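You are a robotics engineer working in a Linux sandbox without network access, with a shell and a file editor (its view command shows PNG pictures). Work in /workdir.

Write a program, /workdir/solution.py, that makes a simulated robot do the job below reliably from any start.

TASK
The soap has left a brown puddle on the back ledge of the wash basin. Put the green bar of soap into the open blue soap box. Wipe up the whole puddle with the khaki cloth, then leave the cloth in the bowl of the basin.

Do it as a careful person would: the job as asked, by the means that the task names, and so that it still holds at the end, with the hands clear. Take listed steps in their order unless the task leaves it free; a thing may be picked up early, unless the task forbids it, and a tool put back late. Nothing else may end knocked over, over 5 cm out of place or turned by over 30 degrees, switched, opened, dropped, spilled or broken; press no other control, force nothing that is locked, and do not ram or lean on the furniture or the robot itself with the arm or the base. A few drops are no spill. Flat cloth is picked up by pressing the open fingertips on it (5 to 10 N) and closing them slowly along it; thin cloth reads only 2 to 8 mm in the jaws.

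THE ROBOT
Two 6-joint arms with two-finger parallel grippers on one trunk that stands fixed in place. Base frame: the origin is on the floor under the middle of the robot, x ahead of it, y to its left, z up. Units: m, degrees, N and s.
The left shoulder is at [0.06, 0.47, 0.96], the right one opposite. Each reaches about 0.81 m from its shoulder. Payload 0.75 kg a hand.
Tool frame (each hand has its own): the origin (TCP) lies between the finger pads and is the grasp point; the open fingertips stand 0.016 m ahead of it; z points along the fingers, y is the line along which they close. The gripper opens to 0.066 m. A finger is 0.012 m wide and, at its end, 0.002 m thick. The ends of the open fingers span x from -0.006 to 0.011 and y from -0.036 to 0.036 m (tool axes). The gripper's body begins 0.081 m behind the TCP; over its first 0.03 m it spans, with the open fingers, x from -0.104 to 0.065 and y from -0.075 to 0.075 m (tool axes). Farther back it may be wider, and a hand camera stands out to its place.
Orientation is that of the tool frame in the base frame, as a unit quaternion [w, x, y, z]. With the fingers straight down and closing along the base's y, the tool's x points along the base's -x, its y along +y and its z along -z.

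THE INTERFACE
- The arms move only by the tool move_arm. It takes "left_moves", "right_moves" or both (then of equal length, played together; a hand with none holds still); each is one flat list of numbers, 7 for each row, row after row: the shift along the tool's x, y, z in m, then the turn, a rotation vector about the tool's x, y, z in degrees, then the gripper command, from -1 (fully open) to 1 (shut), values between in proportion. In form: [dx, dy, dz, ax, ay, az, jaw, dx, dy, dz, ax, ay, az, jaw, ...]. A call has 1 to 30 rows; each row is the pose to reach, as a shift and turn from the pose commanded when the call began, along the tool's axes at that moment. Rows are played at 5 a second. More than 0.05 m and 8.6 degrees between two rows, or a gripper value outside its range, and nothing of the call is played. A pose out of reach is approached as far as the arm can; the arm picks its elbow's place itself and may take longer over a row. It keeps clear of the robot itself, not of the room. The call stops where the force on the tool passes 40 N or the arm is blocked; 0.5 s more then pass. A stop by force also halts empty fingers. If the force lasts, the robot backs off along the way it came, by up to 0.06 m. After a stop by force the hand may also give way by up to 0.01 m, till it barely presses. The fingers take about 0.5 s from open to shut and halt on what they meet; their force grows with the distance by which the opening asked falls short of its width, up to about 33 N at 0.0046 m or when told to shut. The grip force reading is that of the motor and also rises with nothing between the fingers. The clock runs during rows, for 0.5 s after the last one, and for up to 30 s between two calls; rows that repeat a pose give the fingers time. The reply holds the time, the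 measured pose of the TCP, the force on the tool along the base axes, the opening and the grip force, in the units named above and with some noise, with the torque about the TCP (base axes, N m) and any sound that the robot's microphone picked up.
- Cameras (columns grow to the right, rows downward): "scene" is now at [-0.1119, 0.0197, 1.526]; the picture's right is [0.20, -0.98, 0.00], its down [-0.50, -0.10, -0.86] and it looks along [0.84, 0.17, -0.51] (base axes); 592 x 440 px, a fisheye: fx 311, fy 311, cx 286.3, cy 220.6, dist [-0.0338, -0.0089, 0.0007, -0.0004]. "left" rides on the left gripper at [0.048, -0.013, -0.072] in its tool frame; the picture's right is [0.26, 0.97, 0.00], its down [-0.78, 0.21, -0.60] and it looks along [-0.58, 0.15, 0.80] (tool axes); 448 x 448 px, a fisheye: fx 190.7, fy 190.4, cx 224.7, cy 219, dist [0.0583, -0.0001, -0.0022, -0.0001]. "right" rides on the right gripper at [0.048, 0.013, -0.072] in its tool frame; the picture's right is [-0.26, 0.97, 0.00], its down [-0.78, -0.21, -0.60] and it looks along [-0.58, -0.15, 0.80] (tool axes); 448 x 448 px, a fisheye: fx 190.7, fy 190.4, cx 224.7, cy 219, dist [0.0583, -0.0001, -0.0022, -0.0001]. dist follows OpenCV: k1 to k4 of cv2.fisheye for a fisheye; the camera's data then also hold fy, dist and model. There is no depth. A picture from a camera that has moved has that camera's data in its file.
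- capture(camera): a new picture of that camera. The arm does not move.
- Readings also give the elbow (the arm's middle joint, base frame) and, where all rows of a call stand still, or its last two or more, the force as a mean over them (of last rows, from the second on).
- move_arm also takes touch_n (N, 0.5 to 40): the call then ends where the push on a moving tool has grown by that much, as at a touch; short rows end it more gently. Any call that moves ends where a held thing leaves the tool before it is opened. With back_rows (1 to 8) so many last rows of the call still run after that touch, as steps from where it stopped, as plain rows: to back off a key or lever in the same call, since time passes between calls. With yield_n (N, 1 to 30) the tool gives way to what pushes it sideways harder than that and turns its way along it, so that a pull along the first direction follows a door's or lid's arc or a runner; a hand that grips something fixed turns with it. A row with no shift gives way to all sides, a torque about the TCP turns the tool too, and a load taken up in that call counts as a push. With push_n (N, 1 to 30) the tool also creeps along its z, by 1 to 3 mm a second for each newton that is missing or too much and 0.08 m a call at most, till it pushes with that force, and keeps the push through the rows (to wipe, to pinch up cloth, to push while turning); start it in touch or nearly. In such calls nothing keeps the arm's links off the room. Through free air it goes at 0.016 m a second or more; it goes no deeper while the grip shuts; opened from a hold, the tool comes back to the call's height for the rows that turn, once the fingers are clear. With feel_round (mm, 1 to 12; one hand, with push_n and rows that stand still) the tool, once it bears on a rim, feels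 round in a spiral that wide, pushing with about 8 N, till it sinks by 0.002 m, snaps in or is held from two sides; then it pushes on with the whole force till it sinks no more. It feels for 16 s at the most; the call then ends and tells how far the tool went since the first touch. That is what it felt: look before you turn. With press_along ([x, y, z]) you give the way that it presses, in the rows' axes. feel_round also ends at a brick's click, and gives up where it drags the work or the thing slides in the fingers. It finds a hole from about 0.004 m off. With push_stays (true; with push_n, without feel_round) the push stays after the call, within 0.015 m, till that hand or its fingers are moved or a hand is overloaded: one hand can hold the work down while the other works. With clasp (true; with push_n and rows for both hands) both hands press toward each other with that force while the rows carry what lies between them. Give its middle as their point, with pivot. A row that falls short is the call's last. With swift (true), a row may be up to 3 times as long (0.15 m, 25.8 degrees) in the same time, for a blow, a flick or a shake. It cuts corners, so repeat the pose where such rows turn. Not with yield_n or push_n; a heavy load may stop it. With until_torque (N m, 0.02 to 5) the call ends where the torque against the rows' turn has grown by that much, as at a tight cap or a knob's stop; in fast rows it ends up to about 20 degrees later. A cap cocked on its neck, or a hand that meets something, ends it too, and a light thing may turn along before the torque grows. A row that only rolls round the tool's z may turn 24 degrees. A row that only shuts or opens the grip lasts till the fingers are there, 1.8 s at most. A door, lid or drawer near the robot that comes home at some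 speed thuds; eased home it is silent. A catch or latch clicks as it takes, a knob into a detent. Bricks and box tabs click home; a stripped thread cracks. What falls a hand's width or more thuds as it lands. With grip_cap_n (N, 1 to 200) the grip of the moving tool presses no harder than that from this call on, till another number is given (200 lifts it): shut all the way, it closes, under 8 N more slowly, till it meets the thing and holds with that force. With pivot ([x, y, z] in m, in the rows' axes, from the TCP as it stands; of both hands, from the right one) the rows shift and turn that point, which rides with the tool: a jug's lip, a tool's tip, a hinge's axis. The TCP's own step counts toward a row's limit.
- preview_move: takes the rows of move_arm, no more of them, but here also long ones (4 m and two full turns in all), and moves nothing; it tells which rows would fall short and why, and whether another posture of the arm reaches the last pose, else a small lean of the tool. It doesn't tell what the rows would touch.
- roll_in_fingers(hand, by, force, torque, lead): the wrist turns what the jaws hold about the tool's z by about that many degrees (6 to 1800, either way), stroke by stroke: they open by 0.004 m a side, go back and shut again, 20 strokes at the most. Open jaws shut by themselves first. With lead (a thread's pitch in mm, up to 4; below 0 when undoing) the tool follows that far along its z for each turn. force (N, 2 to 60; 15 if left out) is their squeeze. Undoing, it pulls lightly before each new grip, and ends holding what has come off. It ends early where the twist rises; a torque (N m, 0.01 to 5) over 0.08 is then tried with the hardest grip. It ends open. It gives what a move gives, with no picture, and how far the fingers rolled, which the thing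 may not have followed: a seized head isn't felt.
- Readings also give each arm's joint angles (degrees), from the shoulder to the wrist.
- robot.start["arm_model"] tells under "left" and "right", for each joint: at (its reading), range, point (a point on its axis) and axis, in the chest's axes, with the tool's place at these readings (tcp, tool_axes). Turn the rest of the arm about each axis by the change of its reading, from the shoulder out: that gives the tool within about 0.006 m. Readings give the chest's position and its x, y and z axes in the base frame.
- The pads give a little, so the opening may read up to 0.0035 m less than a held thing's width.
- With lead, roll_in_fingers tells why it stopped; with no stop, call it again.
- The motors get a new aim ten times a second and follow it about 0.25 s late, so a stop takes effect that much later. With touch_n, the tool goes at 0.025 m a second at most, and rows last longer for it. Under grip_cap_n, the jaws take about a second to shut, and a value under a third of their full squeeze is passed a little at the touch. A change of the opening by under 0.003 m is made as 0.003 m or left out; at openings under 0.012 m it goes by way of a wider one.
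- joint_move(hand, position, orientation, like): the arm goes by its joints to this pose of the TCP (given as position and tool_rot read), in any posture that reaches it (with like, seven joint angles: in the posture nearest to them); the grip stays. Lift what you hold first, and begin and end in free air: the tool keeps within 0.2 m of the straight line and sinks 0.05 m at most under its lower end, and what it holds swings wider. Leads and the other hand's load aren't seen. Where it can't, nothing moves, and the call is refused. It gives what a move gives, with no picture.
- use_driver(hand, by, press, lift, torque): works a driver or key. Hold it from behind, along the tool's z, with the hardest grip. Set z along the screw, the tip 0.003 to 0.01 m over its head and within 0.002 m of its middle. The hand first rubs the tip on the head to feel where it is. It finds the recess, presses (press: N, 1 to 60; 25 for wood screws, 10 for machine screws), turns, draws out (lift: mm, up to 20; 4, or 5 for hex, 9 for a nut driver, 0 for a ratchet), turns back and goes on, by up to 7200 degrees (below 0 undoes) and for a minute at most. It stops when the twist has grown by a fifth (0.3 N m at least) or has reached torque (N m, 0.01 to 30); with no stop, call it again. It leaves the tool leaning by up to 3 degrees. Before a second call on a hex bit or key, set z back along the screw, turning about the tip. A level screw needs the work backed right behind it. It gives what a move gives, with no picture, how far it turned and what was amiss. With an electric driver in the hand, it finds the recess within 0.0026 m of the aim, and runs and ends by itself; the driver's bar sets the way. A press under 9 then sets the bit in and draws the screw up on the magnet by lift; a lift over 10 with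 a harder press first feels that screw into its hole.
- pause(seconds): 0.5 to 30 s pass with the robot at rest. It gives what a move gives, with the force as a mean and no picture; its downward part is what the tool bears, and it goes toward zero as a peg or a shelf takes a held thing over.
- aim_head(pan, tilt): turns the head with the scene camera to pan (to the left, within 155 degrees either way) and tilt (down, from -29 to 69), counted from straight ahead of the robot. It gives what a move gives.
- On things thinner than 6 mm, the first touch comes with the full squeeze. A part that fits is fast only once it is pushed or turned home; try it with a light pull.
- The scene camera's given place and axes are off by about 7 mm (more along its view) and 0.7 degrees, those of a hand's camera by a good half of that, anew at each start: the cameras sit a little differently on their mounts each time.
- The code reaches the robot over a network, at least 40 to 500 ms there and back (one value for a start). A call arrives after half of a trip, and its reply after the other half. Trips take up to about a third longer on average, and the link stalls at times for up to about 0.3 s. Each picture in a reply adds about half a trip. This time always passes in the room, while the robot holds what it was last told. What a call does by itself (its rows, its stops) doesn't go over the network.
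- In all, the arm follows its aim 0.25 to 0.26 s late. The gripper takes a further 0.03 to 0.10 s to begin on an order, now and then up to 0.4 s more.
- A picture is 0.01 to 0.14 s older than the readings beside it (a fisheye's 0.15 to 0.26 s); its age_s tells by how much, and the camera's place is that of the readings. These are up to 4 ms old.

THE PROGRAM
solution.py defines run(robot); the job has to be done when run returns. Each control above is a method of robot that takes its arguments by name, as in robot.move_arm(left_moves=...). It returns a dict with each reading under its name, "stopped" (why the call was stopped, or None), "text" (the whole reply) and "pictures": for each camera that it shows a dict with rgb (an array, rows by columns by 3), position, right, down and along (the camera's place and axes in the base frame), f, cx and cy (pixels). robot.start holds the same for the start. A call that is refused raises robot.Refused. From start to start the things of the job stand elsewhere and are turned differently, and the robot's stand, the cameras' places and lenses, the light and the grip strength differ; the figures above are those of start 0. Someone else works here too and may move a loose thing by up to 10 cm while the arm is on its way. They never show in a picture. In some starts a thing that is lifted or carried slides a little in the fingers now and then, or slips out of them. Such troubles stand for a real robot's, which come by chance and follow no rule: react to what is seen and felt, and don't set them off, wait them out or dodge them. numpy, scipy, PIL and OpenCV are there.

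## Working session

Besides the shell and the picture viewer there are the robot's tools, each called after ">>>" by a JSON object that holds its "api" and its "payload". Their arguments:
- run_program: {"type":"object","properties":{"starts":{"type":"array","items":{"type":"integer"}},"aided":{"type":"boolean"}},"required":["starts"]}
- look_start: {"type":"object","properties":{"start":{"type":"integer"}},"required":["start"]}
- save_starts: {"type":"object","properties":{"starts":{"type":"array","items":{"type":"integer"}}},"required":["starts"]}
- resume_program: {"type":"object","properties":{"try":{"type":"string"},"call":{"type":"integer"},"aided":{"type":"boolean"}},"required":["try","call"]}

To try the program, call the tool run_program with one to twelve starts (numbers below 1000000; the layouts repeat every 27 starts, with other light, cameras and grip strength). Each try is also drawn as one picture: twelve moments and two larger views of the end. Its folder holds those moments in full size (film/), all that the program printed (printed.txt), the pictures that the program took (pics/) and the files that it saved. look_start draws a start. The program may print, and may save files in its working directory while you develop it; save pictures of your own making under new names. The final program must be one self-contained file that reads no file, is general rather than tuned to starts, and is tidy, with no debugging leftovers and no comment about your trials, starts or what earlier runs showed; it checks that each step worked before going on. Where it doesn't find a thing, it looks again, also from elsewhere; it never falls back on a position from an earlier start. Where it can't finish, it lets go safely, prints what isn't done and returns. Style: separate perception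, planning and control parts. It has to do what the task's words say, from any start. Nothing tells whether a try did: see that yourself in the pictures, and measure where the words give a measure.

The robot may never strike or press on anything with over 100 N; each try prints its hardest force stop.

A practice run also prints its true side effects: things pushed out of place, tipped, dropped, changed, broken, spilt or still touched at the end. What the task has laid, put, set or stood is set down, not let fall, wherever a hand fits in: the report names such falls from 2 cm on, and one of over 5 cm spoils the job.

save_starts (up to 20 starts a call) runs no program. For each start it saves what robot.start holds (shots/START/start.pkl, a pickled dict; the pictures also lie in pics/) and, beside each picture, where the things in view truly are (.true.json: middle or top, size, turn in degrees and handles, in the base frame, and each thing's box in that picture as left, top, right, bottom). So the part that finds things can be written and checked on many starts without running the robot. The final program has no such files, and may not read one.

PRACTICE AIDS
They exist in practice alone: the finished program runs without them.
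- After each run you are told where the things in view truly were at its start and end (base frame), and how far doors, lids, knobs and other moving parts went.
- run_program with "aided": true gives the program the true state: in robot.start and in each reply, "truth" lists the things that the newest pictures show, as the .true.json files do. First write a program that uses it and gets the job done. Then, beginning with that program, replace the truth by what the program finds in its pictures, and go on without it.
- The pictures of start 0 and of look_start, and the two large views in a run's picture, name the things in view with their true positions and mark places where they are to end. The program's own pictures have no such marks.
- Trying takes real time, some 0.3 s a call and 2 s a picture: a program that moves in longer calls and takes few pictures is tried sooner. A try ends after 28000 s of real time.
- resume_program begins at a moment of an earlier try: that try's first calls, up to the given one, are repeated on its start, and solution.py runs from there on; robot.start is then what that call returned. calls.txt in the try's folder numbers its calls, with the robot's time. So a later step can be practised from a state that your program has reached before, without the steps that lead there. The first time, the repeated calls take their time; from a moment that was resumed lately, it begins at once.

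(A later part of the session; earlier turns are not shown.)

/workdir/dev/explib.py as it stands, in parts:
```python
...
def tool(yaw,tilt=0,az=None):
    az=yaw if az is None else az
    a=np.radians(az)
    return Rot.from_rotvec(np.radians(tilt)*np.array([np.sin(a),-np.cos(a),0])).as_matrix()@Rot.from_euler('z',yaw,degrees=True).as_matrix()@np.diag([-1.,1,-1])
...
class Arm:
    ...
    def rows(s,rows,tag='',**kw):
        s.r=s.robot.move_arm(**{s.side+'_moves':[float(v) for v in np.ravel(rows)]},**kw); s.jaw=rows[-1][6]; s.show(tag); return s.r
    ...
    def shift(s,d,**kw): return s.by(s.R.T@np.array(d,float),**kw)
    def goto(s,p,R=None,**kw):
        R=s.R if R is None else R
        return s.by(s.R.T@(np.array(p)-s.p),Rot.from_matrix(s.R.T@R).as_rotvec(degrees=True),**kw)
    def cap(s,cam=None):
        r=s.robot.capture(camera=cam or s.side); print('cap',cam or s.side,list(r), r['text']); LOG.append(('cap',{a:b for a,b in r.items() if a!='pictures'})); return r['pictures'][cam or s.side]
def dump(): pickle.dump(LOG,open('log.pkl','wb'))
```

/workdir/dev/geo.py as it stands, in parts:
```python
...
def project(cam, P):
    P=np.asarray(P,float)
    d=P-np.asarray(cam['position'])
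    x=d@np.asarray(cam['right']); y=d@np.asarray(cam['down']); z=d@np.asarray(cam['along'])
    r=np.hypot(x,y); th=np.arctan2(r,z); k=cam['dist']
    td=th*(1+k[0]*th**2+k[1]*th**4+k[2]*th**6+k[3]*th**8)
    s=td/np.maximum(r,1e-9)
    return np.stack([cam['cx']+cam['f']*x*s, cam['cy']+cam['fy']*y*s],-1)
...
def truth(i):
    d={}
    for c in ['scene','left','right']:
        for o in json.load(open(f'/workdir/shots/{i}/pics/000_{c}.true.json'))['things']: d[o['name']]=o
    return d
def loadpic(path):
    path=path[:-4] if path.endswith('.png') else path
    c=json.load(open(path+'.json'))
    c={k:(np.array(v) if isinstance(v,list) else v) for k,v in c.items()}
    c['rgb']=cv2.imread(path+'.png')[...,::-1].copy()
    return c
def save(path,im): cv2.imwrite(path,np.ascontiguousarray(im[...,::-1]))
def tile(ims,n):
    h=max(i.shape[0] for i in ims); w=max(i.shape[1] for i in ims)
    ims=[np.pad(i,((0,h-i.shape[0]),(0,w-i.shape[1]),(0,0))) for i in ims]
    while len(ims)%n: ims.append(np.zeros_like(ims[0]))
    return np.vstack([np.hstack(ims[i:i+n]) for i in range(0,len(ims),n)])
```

>>> {"api": "run_program", "payload": {"starts": [0], "aided": true}}

```text
start 0: the program ran to its end; ended at 22 s after 18 calls; force stops 0; side effects: none; picture: runs/004_start0/film.png
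truly, at the start (base frame, m): bar of soap middle [0.39, 0.043, 0.702], turned 152.0 degrees; blue soap box top [0.526, 0.109, 0.693], turned -100.0 degrees; khaki wiping cloth middle [0.671, -0.247, 0.854], its own corners [[0.607, -0.287, 0.854], [0.619, -0.31, 0.852], [0.625, -0.304, 0.858], [0.613, -0.285, 0.853]], 28% lying open; wash basin top [0.505, -0.347, 0.766], turned -90.0 degrees; storage box lid middle [0.459, 0.096, 0.685], turned -79.0 degrees; basin tap lever middle [0.686, -0.347, 0.978], turned to 0.0 degrees (shut 0.0, open 90.0); soap box middle [0.526, 0.109, 0.701], turned -100.0 degrees; soap box lid middle [0.68, -0.45, 1.122], turned -90.0 degrees; storage box middle [0.459, 0.096, 0.622], turned -79.0 degrees; clothes peg middle [0.417, 0.085, 0.569], turned 13.0 degrees; clothes peg middle [0.424, 0.037, 0.569], turned 9.0 degrees
truly, at the end (base frame, m): bar of soap middle [0.39, 0.043, 0.702], turned 152.0 degrees; blue soap box top [0.526, 0.109, 0.693], turned -100.0 degrees; khaki wiping cloth middle [0.671, -0.247, 0.854], its own corners [[0.607, -0.287, 0.854], [0.619, -0.31, 0.852], [0.625, -0.304, 0.858], [0.613, -0.285, 0.853]], 28% lying open; wash basin top [0.505, -0.347, 0.766], turned -90.0 degrees; basin tap lever middle [0.686, -0.347, 0.978], turned to 0.0 degrees (shut 0.0, open 90.0); soap box lid middle [0.68, -0.45, 1.122], turned -90.0 degrees; storage box lid middle [0.459, 0.096, 0.685], turned -79.0 degrees; angle valve lever middle [0.676, -0.2, 0.566], turned to 90.0 degrees (shut 0.0, open 90.0); soap box middle [0.526, 0.109, 0.701], turned -100.0 degrees; storage box middle [0.459, 0.096, 0.622], turned -79.0 degrees; peg jaw middle [0.405, 0.137, 0.569], turned to -0.0 degrees (shut 0.0, open 14.0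); clothes peg middle [0.402, 0.131, 0.569], turned 8.0 degrees; peg jaw middle [0.412, 0.115, 0.569], turned to -0.0 degrees (shut 0.0, open 14.0); clothes peg middle [0.409, 0.108, 0.569], turned 15.0 degrees; peg jaw middle [0.42, 0.092, 0.569], turned to -0.0 degrees (shut 0.0, open 14.0); clothes peg middle [0.417, 0.085, 0.569], turned 13.0 degrees
truly, parts that move: basin tap lever turns from 0 (shut) to 90 (open) degrees: 0 at the start, 0 to 0 on the way, 0 at the end; peg jaw turns from 0 (shut) to 14 (open) degrees: -0 at the start, -0 to -0 on the way, -0 at the end; peg jaw turns from 0 (shut) to 14 (open) degrees: -0 at the start, -0 to -0 on the way, -0 at the end; peg jaw turns from 0 (shut) to 14 (open) degrees: -0 at the start, -0 to -0 on the way, -0 at the end; peg jaw turns from 0 (shut) to 14 (open) degrees: -0 at the start, -0 to -0 on the way, -0 at the end; peg jaw turns from 0 (shut) to 14 (open) degrees: -0 at the start, -0 to -0 on the way, -0 at the end; peg jaw turns from 0 (shut) to 14 (open) degrees: -0 at the start, -0 to -0 on the way, -0 at the end; peg jaw turns from 0 (shut) to 14 (open) degrees: -0 at the start, -0 to -0 on the way, -0 at the end
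121 -0.982] y [ 0.185  0.978 -0.093] F [-2.1, 0.0, -5.1] o 0.066 g 0.1 q [38.1, 52.4, 0.0, 63.5, 0.4, 53.2, 27.6] stop None []
cap left ['stopped', 'text', 'taken', 'truth', 'pictures'] taken
L home t 13.8 p [0.3334 0.1999 0.9848] z [ 0.033 -0.019 -0.999] y [ 0.168  0.986 -0.013] F [11.8, -10.4, 1.1] o 0.066 g 0.1 q [44.9, 5.0, 0.0, 98.4, -0.5, 74.6, 35.4] stop None []
R look t 16.0 p [ 0.5445 -0.1993  0.9622] z [ 0.545  0.146 -0.825] y [-0.261  0.965 -0.002] F [-11.4, -6.5, -0.6] o 0.066 g 0.1 q [32.8, 20.6, 0.0, 87.4, -15.6, 40.1, 26.7] stop None []
R look t 16.9 p [ 0.5513 -0.2007  0.9596] z [ 0.557  0.151 -0.817] y [-0.255  0.967  0.004] F [-13.2, -7.5, -0.5] o 0.066 g 0.0 q [32.2, 21.3, 0.0, 87.1, -15.7, 38.6, 26.8] stop None []
cap right ['stopped', 'text', 'taken', 'truth', 'pictures'] taken
R near t 18.8 p [ 0.6195 -0.2348  0.9087] z [ 0.552  0.147 -0.821] y [-0.261  0.965 -0.003] F [-15.9, -6.7, 1.4] o 0.066 g 0.1 q [24.6, 33.1, 0.0, 77.6, -9.6, 35.3, 15.5] stop None []
R near t 19.6 p [ 0.6206 -0.2354  0.9089] z [ 0.552  0.149 -0.821] y [-0.261  0.965 -0.001] F [-18.9, -7.5, -0.3] o 0.066 g 0.1 q [24.5, 33.2, 0.0, 77.5, -9.3, 35.2, 15.2] stop None []
cap right ['stopped', 'text', 'taken', 'truth', 'pictures'] taken
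time: 21.3
left_position: [0.3322, 0.2011, 0.9851]
left_tool_rot: [0.015, 0.084, 0.996, -0.006]
left_contact_force: [11.0, -10.3, 1.1]
left_wrist_torque: [-0.31, -0.16, 0.01]
left_opening: 0.066
left_grasp_force: 0.1
left_joint angles: [45.0, 4.8, 0.0, 98.5, -0.6, 74.9, 35.4]
left_elbow: [0.1201, 0.41, 1.254]
right_position: [0.6212, -0.2354, 0.9097]
right_tool_rot: [0.299, -0.126, 0.945, 0.04]
right_contact_force: [-18.9, -8.4, -1.0]
right_wrist_torque: [0.01, -0.13, 0.04]
right_opening: 0.066
right_grasp_force: 0.0
right_joint angles: [24.5, 33.2, 0.0, 77.4, -9.3, 35.2, 15.2]
right_elbow: [0.255, -0.3811, 1.1791]
chest position: [-0.0003, 0.0001, 0.96]
chest axes: [[1.0, 0.0, 0.0], [0.0, 1.0, 0.0], [0.0, 0.0, 1.0]]
head pan, tilt: [-15.0, 42.0]
cap scene ['stopped', 'text', 'taken', 'truth', 'pictures'] taken
dict_keys(['stopped', 'text', 'time', 'left_position', 'left_tool_rot', 'left_contact_force', 'left_wrist_torque', 'left_opening', 'left_grasp_force', 'left_joint angles', 'left_elbow', 'right_position', 'right_tool_rot', 'right_contact_force', 'right_wrist_torque', 'right_opening', 'right_grasp_force', 'right_joint angles', 'right_elbow', 'chest position', 'chest axes', 'head pan, tilt', 'truth', 'pictures'])
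24.47428059577942
```

```bash
cd /workdir/runs/004_start0; ls . pics film; cat calls.txt | cut -c1-150; head -c 5000 printed.txt | grep -v '^left\|^right\|^chest' | cut -c1-220; cd ../../dev; python3 -c "
from geo import *
import glob
fs=sorted(glob.glob('../runs/004_start0/pics/*.png'))
print(fs)
ims=[cv2.resize(loadpic(f)['rgb'],None,fx=1.4,fy=1.4,interpolation=cv2.INTER_CUBIC)[:627,:627] for f in fs if '000_' not in f]
save('a.png',tile(ims,3))
"
```

```text
.:
calls.txt
film
film.png
log.pkl
pics
printed.txt
solution.py

film:
00_0s.png
01_0s.png
02_6s.png
03_6s.png
04_14s.png
05_14s.png
06_19s.png
07_19s.png
08_21s.png
09_21s.png
10_22s.png
11_22s.png

pics:
000_left.json
000_left.png
000_right.json
000_right.png
000_scene.json
000_scene.png
003_left.json
003_left.png
007_left.json
007_left.png
010_left.json
010_left.png
015_right.json
015_right.png
019_right.json
019_right.png
021_scene.json
021_scene.png
1 1.8 s move_arm
2 2.6 s move_arm
3 2.7 s capture
4 6.2 s move_arm
5 7.1 s move_arm
6 7.2 s capture
7 10.1 s move_arm
8 10.9 s move_arm
9 11.1 s capture
10 13.8 s move_arm
11 16.0 s move_arm
12 16.9 s move_arm
13 17.1 s capture
14 18.8 s move_arm
15 19.6 s move_arm
16 19.7 s capture
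17 21.3 s aim_head
18 21.4 s capture
dict_keys(['stopped', 'text', 'time', 'left_position', 'left_tool_rot', 'left_contact_force', 'left_wrist_torque', 'left_opening', 'left_grasp_force', 'left_joint angles', 'left_elbow', 'right_position', 'right_tool_rot'
L look t 1.8 p [0.4002 0.0567 0.8488] z [ 0.082 -0.057 -0.995] y [ 0.496  0.868 -0.009] F [0.6, -1.2, 4.7] o 0.066 g 0.1 q [51.1, 39.3, 0.0, 71.6, -1.8, 63.7, 22.1] stop None []
time: 1.8
head pan, tilt: [11.7, 30.9]
1.6917150020599365
L again t 2.6 p [0.4009 0.0591 0.8398] z [ 0.076 -0.047 -0.996] y [ 0.502  0.865 -0.003] F [1.5, -2.4, 5.0] o 0.066 g 0.0 q [50.9, 40.2, 0.0, 71.8, -1.8, 63.3, 21.4] stop None []
cap left ['stopped', 'text', 'taken', 'truth', 'pictures'] taken
L near t 6.2 p [0.3883 0.0503 0.7567] z [-0.007  0.016 -1.   ] y [-0.879  0.477  0.014] F [-11.7, 15.9, 5.5] o 0.066 g 0.1 q [52.1, 51.7, 0.0, 66.8, -0.3, 62.5, 113.7] stop None []
L near t 7.1 p [0.3903 0.0423 0.7598] z [ 0.004  0.    -1.   ] y [-0.888  0.459 -0.004] F [-11.5, 16.3, 5.0] o 0.066 g 0.0 q [52.4, 52.1, 0.0, 65.2, -0.1, 62.4, 115.0] stop None []
cap left ['stopped', 'text', 'taken', 'truth', 'pictures'] taken
L box t 10.1 p [0.5141 0.1107 0.7659] z [ 0.14  -0.116 -0.983] y [ 0.18   0.979 -0.09 ] F [-6.3, 3.8, -1.3] o 0.066 g 0.0 q [38.3, 52.4, 0.0, 64.0, 0.4, 53.1, 28.0] stop None []
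L box t 10.9 p [0.5174 0.1102 0.7686] z [ 0.147 -0.121 -0.982] y [ 0.185  0.978 -0.093] F [-2.1, 0.0, -5.1] o 0.066 g 0.1 q [38.1, 52.4, 0.0, 63.5, 0.4, 53.2, 27.6] stop None []
cap left ['stopped', 'text', 'taken', 'truth', 'pictures'] taken
L home t 13.8 p [0.3334 0.1999 0.9848] z [ 0.033 -0.019 -0.999] y [ 0.168  0.986 -0.013] F [11.8, -10.4, 1.1] o 0.066 g 0.1 q [44.9, 5.0, 0.0, 98.4, -0.5, 74.6, 35.4] stop None []
R look t 16.0 p [ 0.5445 -0.1993  0.9622] z [ 0.545  0.146 -0.825] y [-0.261  0.965 -0.002] F [-11.4, -6.5, -0.6] o 0.066 g 0.1 q [32.8, 20.6, 0.0, 87.4, -15.6, 40.1, 26.7] stop None []
R look t 16.9 p [ 0.5513 -0.2007  0.9596] z [ 0.557  0.151 -0.817] y [-0.255  0.967  0.004] F [-13.2, -7.5, -0.5] o 0.066 g 0.0 q [32.2, 21.3, 0.0, 87.1, -15.7, 38.6, 26.8] stop None []
cap right ['stopped', 'text', 'taken', 'truth', 'pictures'] taken
R near t 18.8 p [ 0.6195 -0.2348  0.9087] z [ 0.552  0.147 -0.821] y [-0.261  0.965 -0.003] F [-15.9, -6.7, 1.4] o 0.066 g 0.1 q [24.6, 33.1, 0.0, 77.6, -9.6, 35.3, 15.5] stop None []
R near t 19.6 p [ 0.6206 -0.2354  0.9089] z [ 0.552  0.149 -0.821] y [-0.261  0.965 -0.001] F [-18.9, -7.5, -0.3] o 0.066 g 0.1 q [24.5, 33.2, 0.0, 77.5, -9.3, 35.2, 15.2] stop None []
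cap right ['stopped', 'text', 'taken', 'truth', 'pictures'] taken
time: 21.3
head pan, tilt: [-15.0, 42.0]
cap scene ['stopped', 'text', 'taken', 'truth', 'pictures'] taken
dict_keys(['stopped', 'text', 'time', 'left_position', 'left_tool_rot', 'left_contact_force', 'left_wrist_torque', 'left_opening', 'left_grasp_force', 'left_joint angles', 'left_elbow', 'right_position', 'right_tool_rot'
24.47428059577942
['../runs/004_start0/pics/000_left.png', '../runs/004_start0/pics/000_right.png', '../runs/004_start0/pics/000_scene.png', '../runs/004_start0/pics/003_left.png', '../runs/004_start0/pics/007_left.png', '../runs/004_start0/pics/010_left.png', '../runs/004_start0/pics/015_right.png', '../runs/004_start0/pics/019_right.png', '../runs/004_start0/pics/021_scene.png']
```

View /workdir/dev/a.png

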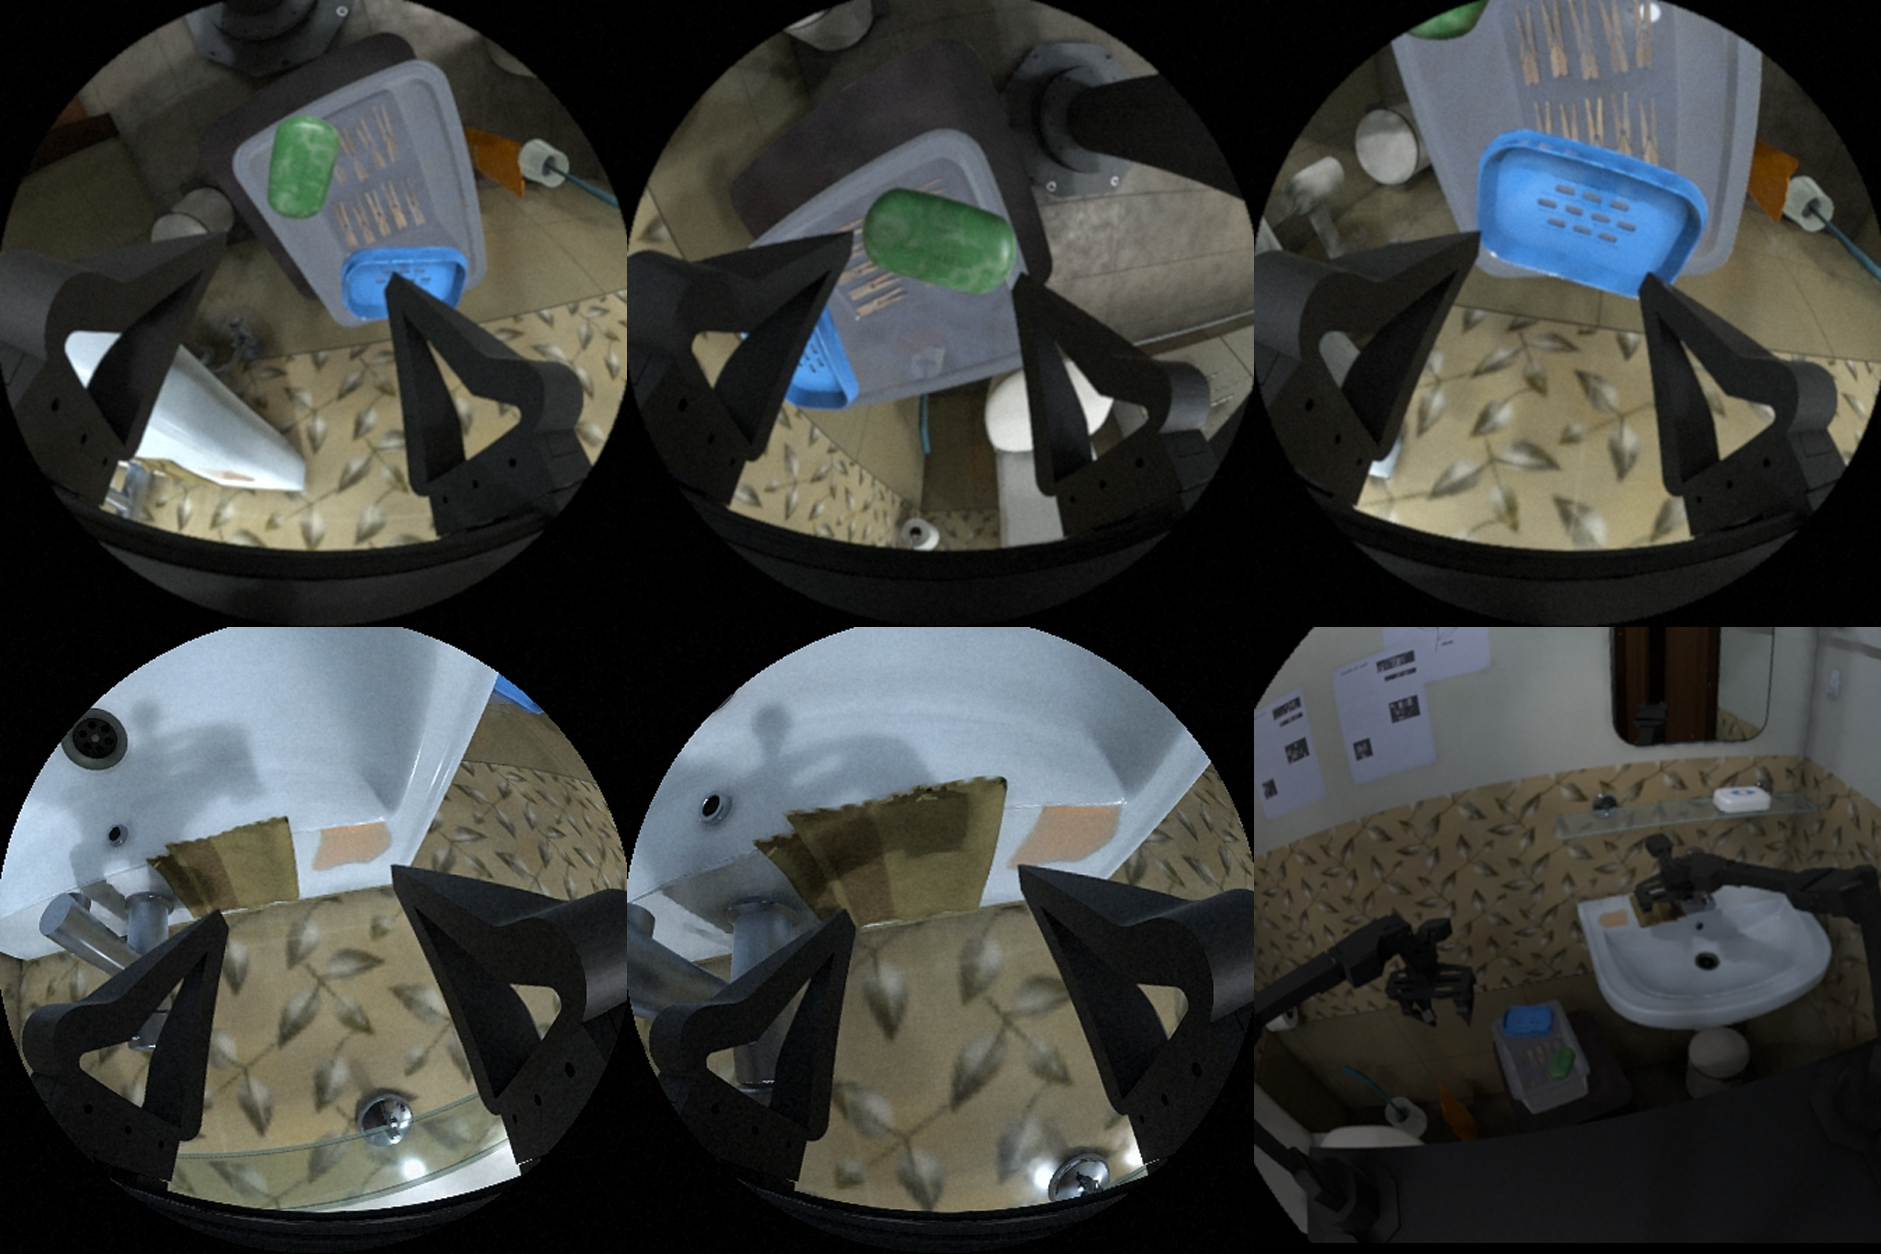

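View /workdir/runs/004_start0/film.png

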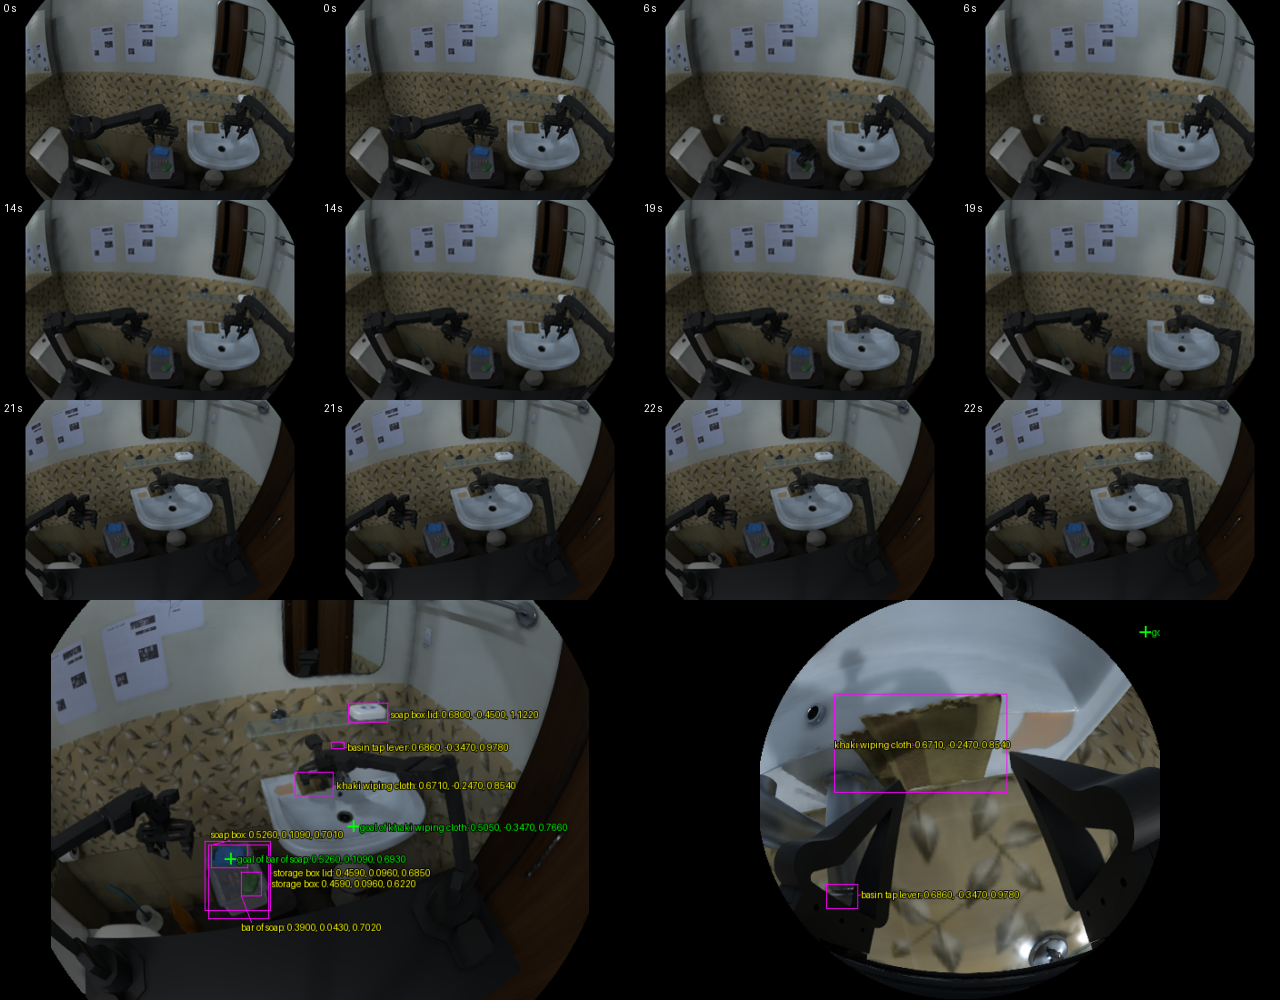

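```bash
cd /workdir/dev; cat > ov.py <<'E'
from geo import *
import glob,sys
from scipy.spatial.transform import Rotation as Rot
def toolpose(cam,side):
    s=1 if side=='left' else -1
    along=np.array([-0.58,0.15*s,0.80]); right=np.array([0.26*s,0.97,0]); down=np.array([-0.78,0.21*s,-0.6])
    M=Rot.from_matrix(np.array([right,down,along]).T).as_matrix()
    W=np.array([cam['right'],cam['down'],cam['along']]).T
    R=W@M.T
    return cam['position']-R@np.array([0.048,-0.013*s,-0.072]),R
def rect(c,sz,yaw,z):
    a=np.radians(yaw); u=np.array([np.cos(a),np.sin(a),0]); v=np.array([-np.sin(a),np.cos(a),0])
    t=np.linspace(0,1,10)[:,None]
    k=[np.array([c[0],c[1],z])+u*sz[0]/2*i+v*sz[1]/2*j for i,j in[(1,1),(1,-1),(-1,-1),(-1,1),(1,1)]]
    return np.vstack([k[i]*(1-t)+k[i+1]*t for i in range(4)])
def draw(im,cam,P,col,S):
    uv=(project(cam,P)+0.5)*S-0.5
    cv2.polylines(im,[np.round(uv*8).astype(np.int32)],False,col,1,cv2.LINE_AA,3)
if __name__=='__main__':
    T=truth(0); ims=[]; S=2
    for f in ['003_left','007_left','010_left','019_right']:
        c=loadpic('../runs/004_start0/pics/'+f)
        im=cv2.resize(c['rgb'],None,fx=S,fy=S,interpolation=cv2.INTER_CUBIC)
        o=T['bar of soap']; draw(im,c,rect(o['centre'],o['size'],o['yaw'],o['centre'][2]),(255,0,0),S)
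        o=T['soap box']; draw(im,c,rect(o['centre'],o['size'],o['yaw'],o['foot_top_z'][1]-0.002),(255,0,0),S)
        o=T['storage box lid']; draw(im,c,rect(o['centre'],o['size'],o['yaw'],o['foot_top_z'][1]),(255,0,0),S)
        o=T['khaki wiping cloth']; k=np.array(o['corners']); draw(im,c,k[[0,1,2,3,0]],(255,0,0),S)
        p,R=toolpose(c,f.split('_')[1])
        for sy in(1,-1):
            P=np.array([[-0.006,0.033*sy,0.016],[0.006,0.033*sy,0.016],[0.006,0.036*sy,0.016]]); draw(im,c,p+P@R.T,(255,255,0),S)
        ims.append(im[:600])
    save('a.png',tile(ims,2))
E
python3 ov.py
```

```text
(no output)
```

View /workdir/dev/a.png

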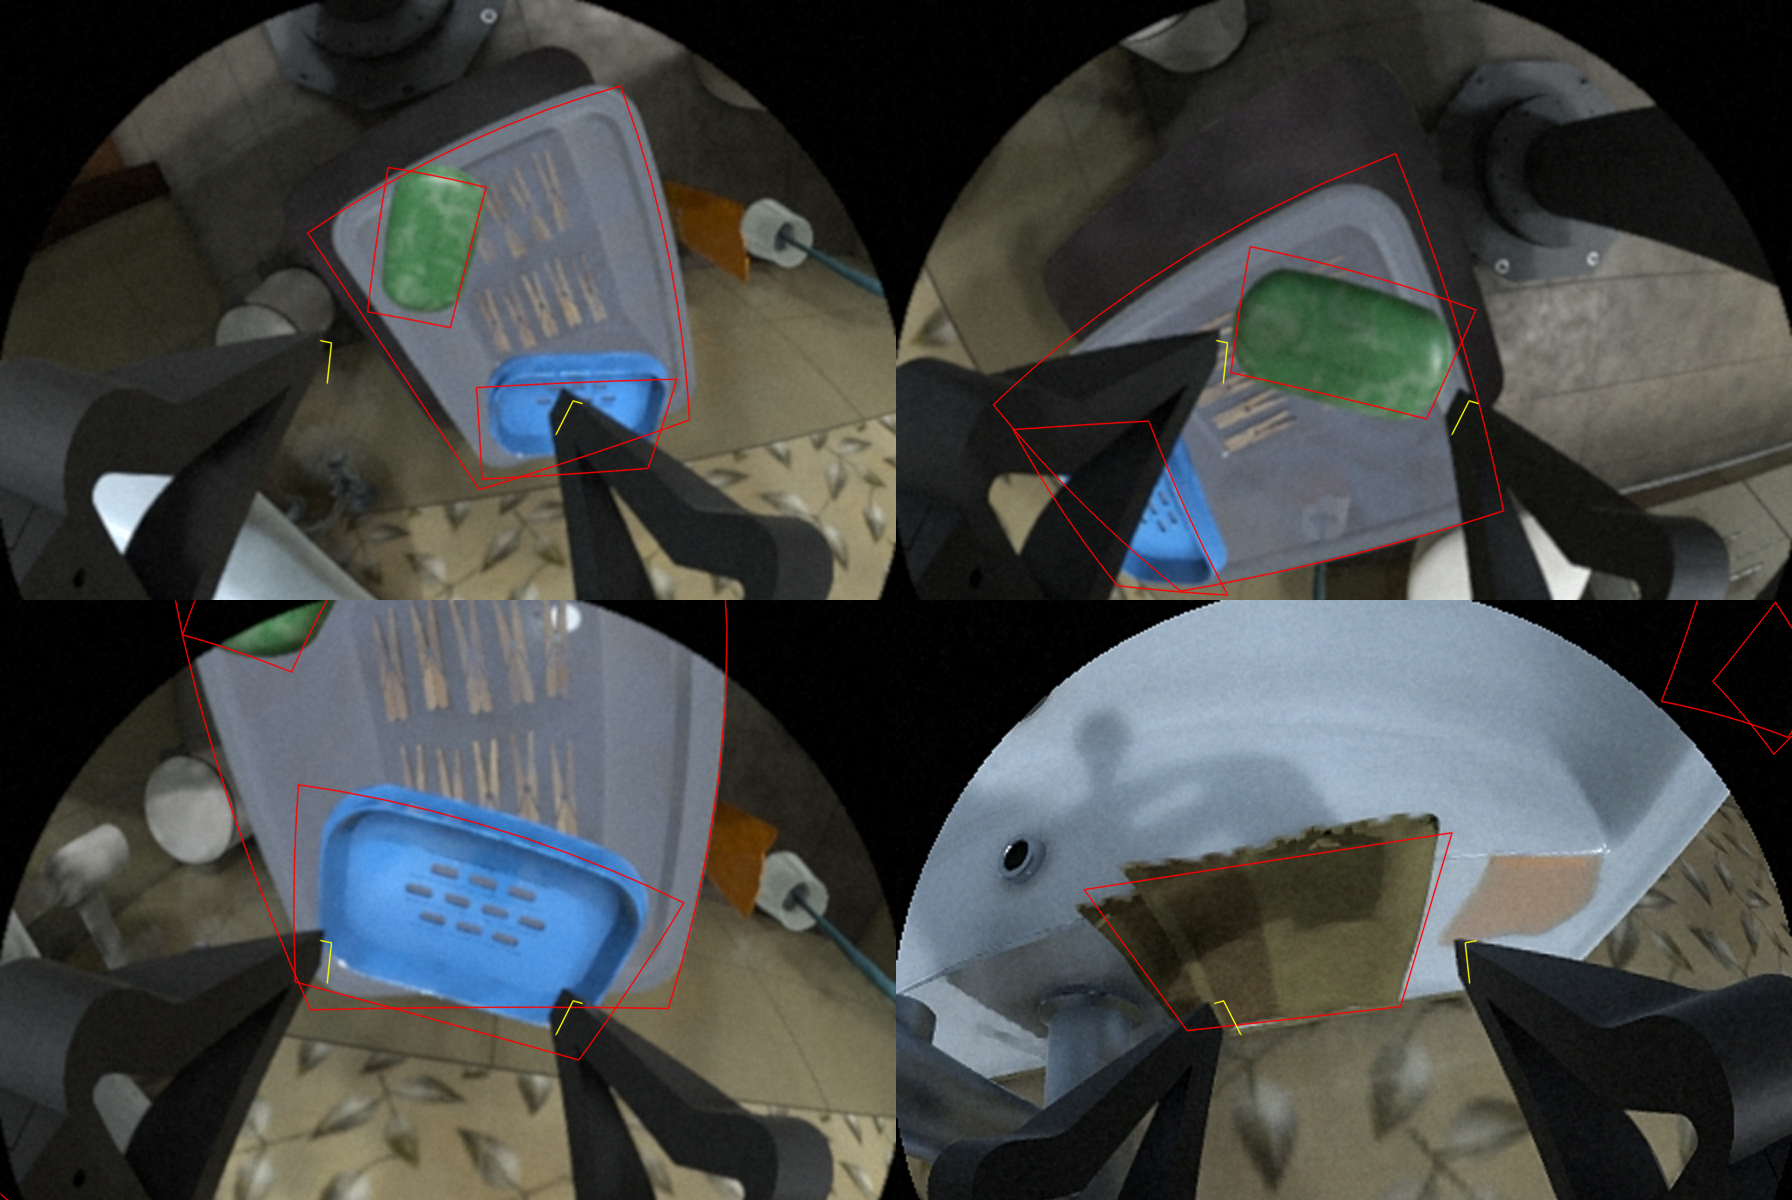

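```bash
cd /workdir/dev; cat > e2.py <<'E'
def cloth(r):
    for o in r.get('truth',[]):
        if 'cloth' in o['name'] or 'pud' in o['name'] or 'spill' in o['name']: print('   ',{k:v for k,v in o.items() if k!='box'})
def run(robot):
    L=Arm(robot,'left'); R=Arm(robot,'right')
    robot.aim_head(pan=-12,tilt=45)
    L.goto([0.52,0.03,0.95],tool(-50,65),tag='L watch')
    R.goto([0.58,-0.235,0.95],tool(15,33),tag='R pre')
    R.goto([0.648,-0.235,0.90],tool(15,33),tag='R above')
    R.goto([0.648,-0.235,0.90],tool(15,33),tag='R above')
    R.cap(); L.cap()
    R.shift([0,0,-0.045],step=0.004,touch_n=4,tag='touch')
    R.cap(); L.cap()
    dn=list(R.R.T@[0,0,-1])
    R.rows([[0,0,0,0,0,0,-1]]*6,tag='press',push_n=7,press_along=dn)
    R.rows([[0,0,0,0,0,0,j] for j in np.linspace(-1,1,16)]+[[0,0,0,0,0,0,1]]*3,tag='pinch',push_n=7,press_along=dn)
    R.cap(); L.cap(); cloth(R.r)
    R.shift([0,0,0.04],step=0.01,tag='lift')
    R.cap(); L.cap(); cloth(R.r)
    dump()
E
cat explib.py e2.py > ../solution.py; cat > show.py <<'E'
import sys,glob
from geo import *
d=sorted(glob.glob('/workdir/runs/%s*'%sys.argv[1]))[-1]
fs=[f for f in sorted(glob.glob(d+'/pics/*.png')) if '/000_' not in f]
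n=int(sys.argv[2]) if len(sys.argv)>2 else 4
S=float(sys.argv[3]) if len(sys.argv)>3 else 1
if len(sys.argv)>4: fs=eval('fs['+sys.argv[4]+']')
ims=[]
for f in fs:
    im=loadpic(f)['rgb']
    im=im[:int(sys.argv[5])] if len(sys.argv)>5 else im
    if 'scene' in f: im=np.clip(im[:,72:520]*1.6,0,255).astype(np.uint8)
    im=cv2.resize(im,None,fx=S,fy=S,interpolation=cv2.INTER_CUBIC)
    cv2.putText(im,f.split('/')[-1][:-4],(2,14),0,0.5,(255,255,0),1); ims.append(im)
save('/workdir/dev/a.png',tile(ims,n))
E
```

```text
(no output)
```

>>> {"api": "run_program", "payload": {"starts": [2], "aided": true}}

```text
start 2: the program ran to its end; ended at 30 s after 17 calls; force stops 0; side effects: rag is still touched; rag was laid on the spill, not wiped over it; picture: runs/005_start2/film.png
truly, at the start (base frame, m): bar of soap middle [0.382, 0.085, 0.701], turned 118.0 degrees; blue soap box top [0.528, 0.125, 0.694], turned -89.0 degrees; khaki wiping cloth middle [0.671, -0.247, 0.854], its own corners [[0.607, -0.287, 0.854], [0.62, -0.31, 0.852], [0.625, -0.304, 0.858], [0.613, -0.285, 0.853]], 28% lying open; wash basin top [0.505, -0.347, 0.766], turned -90.0 degrees; basin tap lever middle [0.686, -0.347, 0.978], turned to 0.0 degrees (shut 0.0, open 90.0); soap box lid middle [0.68, -0.45, 1.122], turned -90.0 degrees; storage box lid middle [0.459, 0.096, 0.685], turned -79.0 degrees; soap box middle [0.527, 0.125, 0.701], turned -89.0 degrees; storage box middle [0.459, 0.096, 0.622], turned -79.0 degrees; clothes peg middle [0.416, 0.061, 0.569], turned 11.0 degrees; clothes peg middle [0.424, 0.038, 0.569], turned 9.0 degrees; peg jaw middle [0.427, 0.044, 0.569], turned to -0.0 degrees (shut 0.0, open 14.0); peg jaw middle [0.42, 0.092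, 0.569], turned to -0.0 degrees (shut 0.0, open 14.0); clothes peg middle [0.409, 0.109, 0.569], turned 15.0 degrees; peg jaw middle [0.412, 0.115, 0.569], turned to -0.0 degrees (shut 0.0, open 14.0); clothes peg middle [0.402, 0.132, 0.569], turned 8.0 degrees
truly, at the end (base frame, m): bar of soap middle [0.382, 0.085, 0.701], turned 118.0 degrees; blue soap box top [0.528, 0.125, 0.694], turned -89.0 degrees; khaki wiping cloth middle [0.664, -0.244, 0.859], its own corners [[0.599, -0.273, 0.862], [0.604, -0.287, 0.842], [0.61, -0.28, 0.853], [0.602, -0.264, 0.854]], 21% lying open; wash basin top [0.505, -0.347, 0.766], turned -90.0 degrees; basin tap lever middle [0.686, -0.347, 0.978], turned to 0.0 degrees (shut 0.0, open 90.0); soap box middle [0.527, 0.125, 0.701], turned -89.0 degrees; storage box lid middle [0.459, 0.096, 0.685], turned -79.0 degrees; angle valve lever middle [0.676, -0.2, 0.566], turned to 90.0 degrees (shut 0.0, open 90.0); soap box lid middle [0.68, -0.45, 1.122], turned -90.0 degrees; storage box middle [0.459, 0.096, 0.622], turned -79.0 degrees
truly, parts that move: basin tap lever turns from 0 (shut) to 90 (open) degrees: 0 at the start, 0 to 0 on the way, 0 at the end; peg jaw turns from 0 (shut) to 14 (open) degrees: -0 at the start, -0 to -0 on the way, -0 at the end; peg jaw turns from 0 (shut) to 14 (open) degrees: -0 at the start, -0 to -0 on the way, -0 at the end; peg jaw turns from 0 (shut) to 14 (open) degrees: -0 at the start, -0 to -0 on the way, -0 at the end; peg jaw turns from 0 (shut) to 14 (open) degrees: -0 at the start, -0 to -0 on the way, -0 at the end; peg jaw turns from 0 (shut) to 14 (open) degrees: -0 at the start, -0 to -0 on the way, -0 at the end; angle valve lever turns from 0 (shut) to 90 (open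) degrees: 90 at the start, 90 to 90 on the way, 90 at the end
0661 g 0.0 q [26.5, 23.7, 0.0, 84.4, -9.3, 40.7, 17.1] stop None []
R above t 8.2 p [ 0.6497 -0.2309  0.9015] z [ 0.537  0.144 -0.831] y [-0.264  0.964 -0.004] F [-22.5, -8.8, -0.9] o 0.0661 g 0.2 q [23.5, 40.0, 0.0, 66.3, -7.3, 40.6, 12.2] stop None []
R above t 9.3 p [ 0.6503 -0.235   0.9003] z [ 0.525  0.14  -0.839] y [-0.257  0.967  0.001] F [-23.6, -9.6, -1.9] o 0.0661 g 0.0 q [23.1, 40.2, 0.0, 65.7, -6.6, 41.7, 11.8] stop None []
cap right ['stopped', 'text', 'taken', 'truth', 'pictures'] taken
cap left ['stopped', 'text', 'taken', 'truth', 'pictures'] taken
touch t 12.2 p [ 0.6533 -0.2355  0.8893] z [ 0.525  0.14  -0.839] y [-0.257  0.967  0.001] F [3.7, 1.9, -0.8] o 0.0661 g 0.1 q [22.9, 41.5, 0.0, 65.5, -6.6, 40.5, 11.8] stop stopped in row 6 (right hand): the force on the tool changed by as much as was asked; the commanded pose now lies on the row's line, as far along as the tool got []
cap right ['stopped', 'text', 'taken', 'truth', 'pictures'] taken
cap left ['stopped', 'text', 'taken', 'truth', 'pictures'] taken
press t 15.2 p [ 0.6548 -0.2347  0.886 ] z [ 0.531  0.149 -0.834] y [-0.261  0.965  0.007] F [6.3, 2.8, 6.4] o 0.0661 g 0.0 q [22.8, 41.8, 0.0, 65.9, -6.2, 39.2, 11.4] stop None []
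pinch t 25.9 p [ 0.6598 -0.2352  0.8716] z [ 0.557  0.151 -0.817] y [-0.257  0.966  0.004] F [-2.7, -0.8, 11.2] o 0.0065 g 10.8 q [22.7, 43.1, 0.0, 67.2, -7.4, 35.0, 12.5] stop None []
cap right ['stopped', 'text', 'taken', 'truth', 'pictures'] taken
cap left ['stopped', 'text', 'taken', 'truth', 'pictures'] taken
    {'name': 'khaki wiping cloth', 'centre': [0.673, -0.241, 0.858], 'corners': [[0.726, -0.186, 0.859], [0.619, -0.218, 0.854], [0.617, -0.292, 0.852], [0.721, -0.306, 0.853]], 'top_z': 0.881, 'own_corners': [[0.608, -0.274, 0.859], [0.617, -0.292, 0.852], [0.625, -0.283, 0.857], [0.613, -0.267, 0.855]], 'lies_open': 0.21}
lift t 29.1 p [ 0.6532 -0.2375  0.8752] z [ 0.507  0.134 -0.852] y [-0.256  0.967 -0.   ] F [0.7, 1.0, -3.0] o 0.005 g 32.7 q [22.7, 43.1, 0.0, 65.0, -6.3, 40.8, 11.4] stop None []
cap right ['stopped', 'text', 'taken', 'truth', 'pictures'] taken
cap left ['stopped', 'text', 'taken', 'truth', 'pictures'] taken
    {'name': 'khaki wiping cloth', 'centre': [0.664, -0.244, 0.859], 'corners': [[0.723, -0.195, 0.859], [0.614, -0.216, 0.853], [0.604, -0.287, 0.842], [0.706, -0.313, 0.853]], 'top_z': 0.886, 'own_corners': [[0.599, -0.273, 0.862], [0.604, -0.287, 0.842], [0.61, -0.28, 0.853], [0.602, -0.264, 0.854]], 'lies_open': 0.21}
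```

```bash
cd /workdir/dev; python3 show.py 005 4 1; grep -v '^cap' ../runs/005_start2/printed.txt | cut -c1-250
```

```text
L watch t 4.3 p [0.4997 0.0298 0.9658] z [ 0.584 -0.625 -0.518] y [ 0.711  0.702 -0.044] F [4.0, -1.0, 5.3] o 0.0661 g 0.0 q [44.3, 25.7, 0.0, 91.0, 26.1, 5.2, -24.3] stop None []
R pre t 6.8 p [ 0.5738 -0.2368  0.9481] z [ 0.512  0.138 -0.848] y [-0.255  0.967  0.003] F [-17.0, -7.8, -2.2] o 0.0661 g 0.0 q [26.5, 23.7, 0.0, 84.4, -9.3, 40.7, 17.1] stop None []
R above t 8.2 p [ 0.6497 -0.2309  0.9015] z [ 0.537  0.144 -0.831] y [-0.264  0.964 -0.004] F [-22.5, -8.8, -0.9] o 0.0661 g 0.2 q [23.5, 40.0, 0.0, 66.3, -7.3, 40.6, 12.2] stop None []
R above t 9.3 p [ 0.6503 -0.235   0.9003] z [ 0.525  0.14  -0.839] y [-0.257  0.967  0.001] F [-23.6, -9.6, -1.9] o 0.0661 g 0.0 q [23.1, 40.2, 0.0, 65.7, -6.6, 41.7, 11.8] stop None []
touch t 12.2 p [ 0.6533 -0.2355  0.8893] z [ 0.525  0.14  -0.839] y [-0.257  0.967  0.001] F [3.7, 1.9, -0.8] o 0.0661 g 0.1 q [22.9, 41.5, 0.0, 65.5, -6.6, 40.5, 11.8] stop stopped in row 6 (right hand): the force on the tool changed by as much as w
press t 15.2 p [ 0.6548 -0.2347  0.886 ] z [ 0.531  0.149 -0.834] y [-0.261  0.965  0.007] F [6.3, 2.8, 6.4] o 0.0661 g 0.0 q [22.8, 41.8, 0.0, 65.9, -6.2, 39.2, 11.4] stop None []
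pinch t 25.9 p [ 0.6598 -0.2352  0.8716] z [ 0.557  0.151 -0.817] y [-0.257  0.966  0.004] F [-2.7, -0.8, 11.2] o 0.0065 g 10.8 q [22.7, 43.1, 0.0, 67.2, -7.4, 35.0, 12.5] stop None []
    {'name': 'khaki wiping cloth', 'centre': [0.673, -0.241, 0.858], 'corners': [[0.726, -0.186, 0.859], [0.619, -0.218, 0.854], [0.617, -0.292, 0.852], [0.721, -0.306, 0.853]], 'top_z': 0.881, 'own_corners': [[0.608, -0.274, 0.859], [0.617, -0.292, 
lift t 29.1 p [ 0.6532 -0.2375  0.8752] z [ 0.507  0.134 -0.852] y [-0.256  0.967 -0.   ] F [0.7, 1.0, -3.0] o 0.005 g 32.7 q [22.7, 43.1, 0.0, 65.0, -6.3, 40.8, 11.4] stop None []
    {'name': 'khaki wiping cloth', 'centre': [0.664, -0.244, 0.859], 'corners': [[0.723, -0.195, 0.859], [0.614, -0.216, 0.853], [0.604, -0.287, 0.842], [0.706, -0.313, 0.853]], 'top_z': 0.886, 'own_corners': [[0.599, -0.273, 0.862], [0.604, -0.287, 
```

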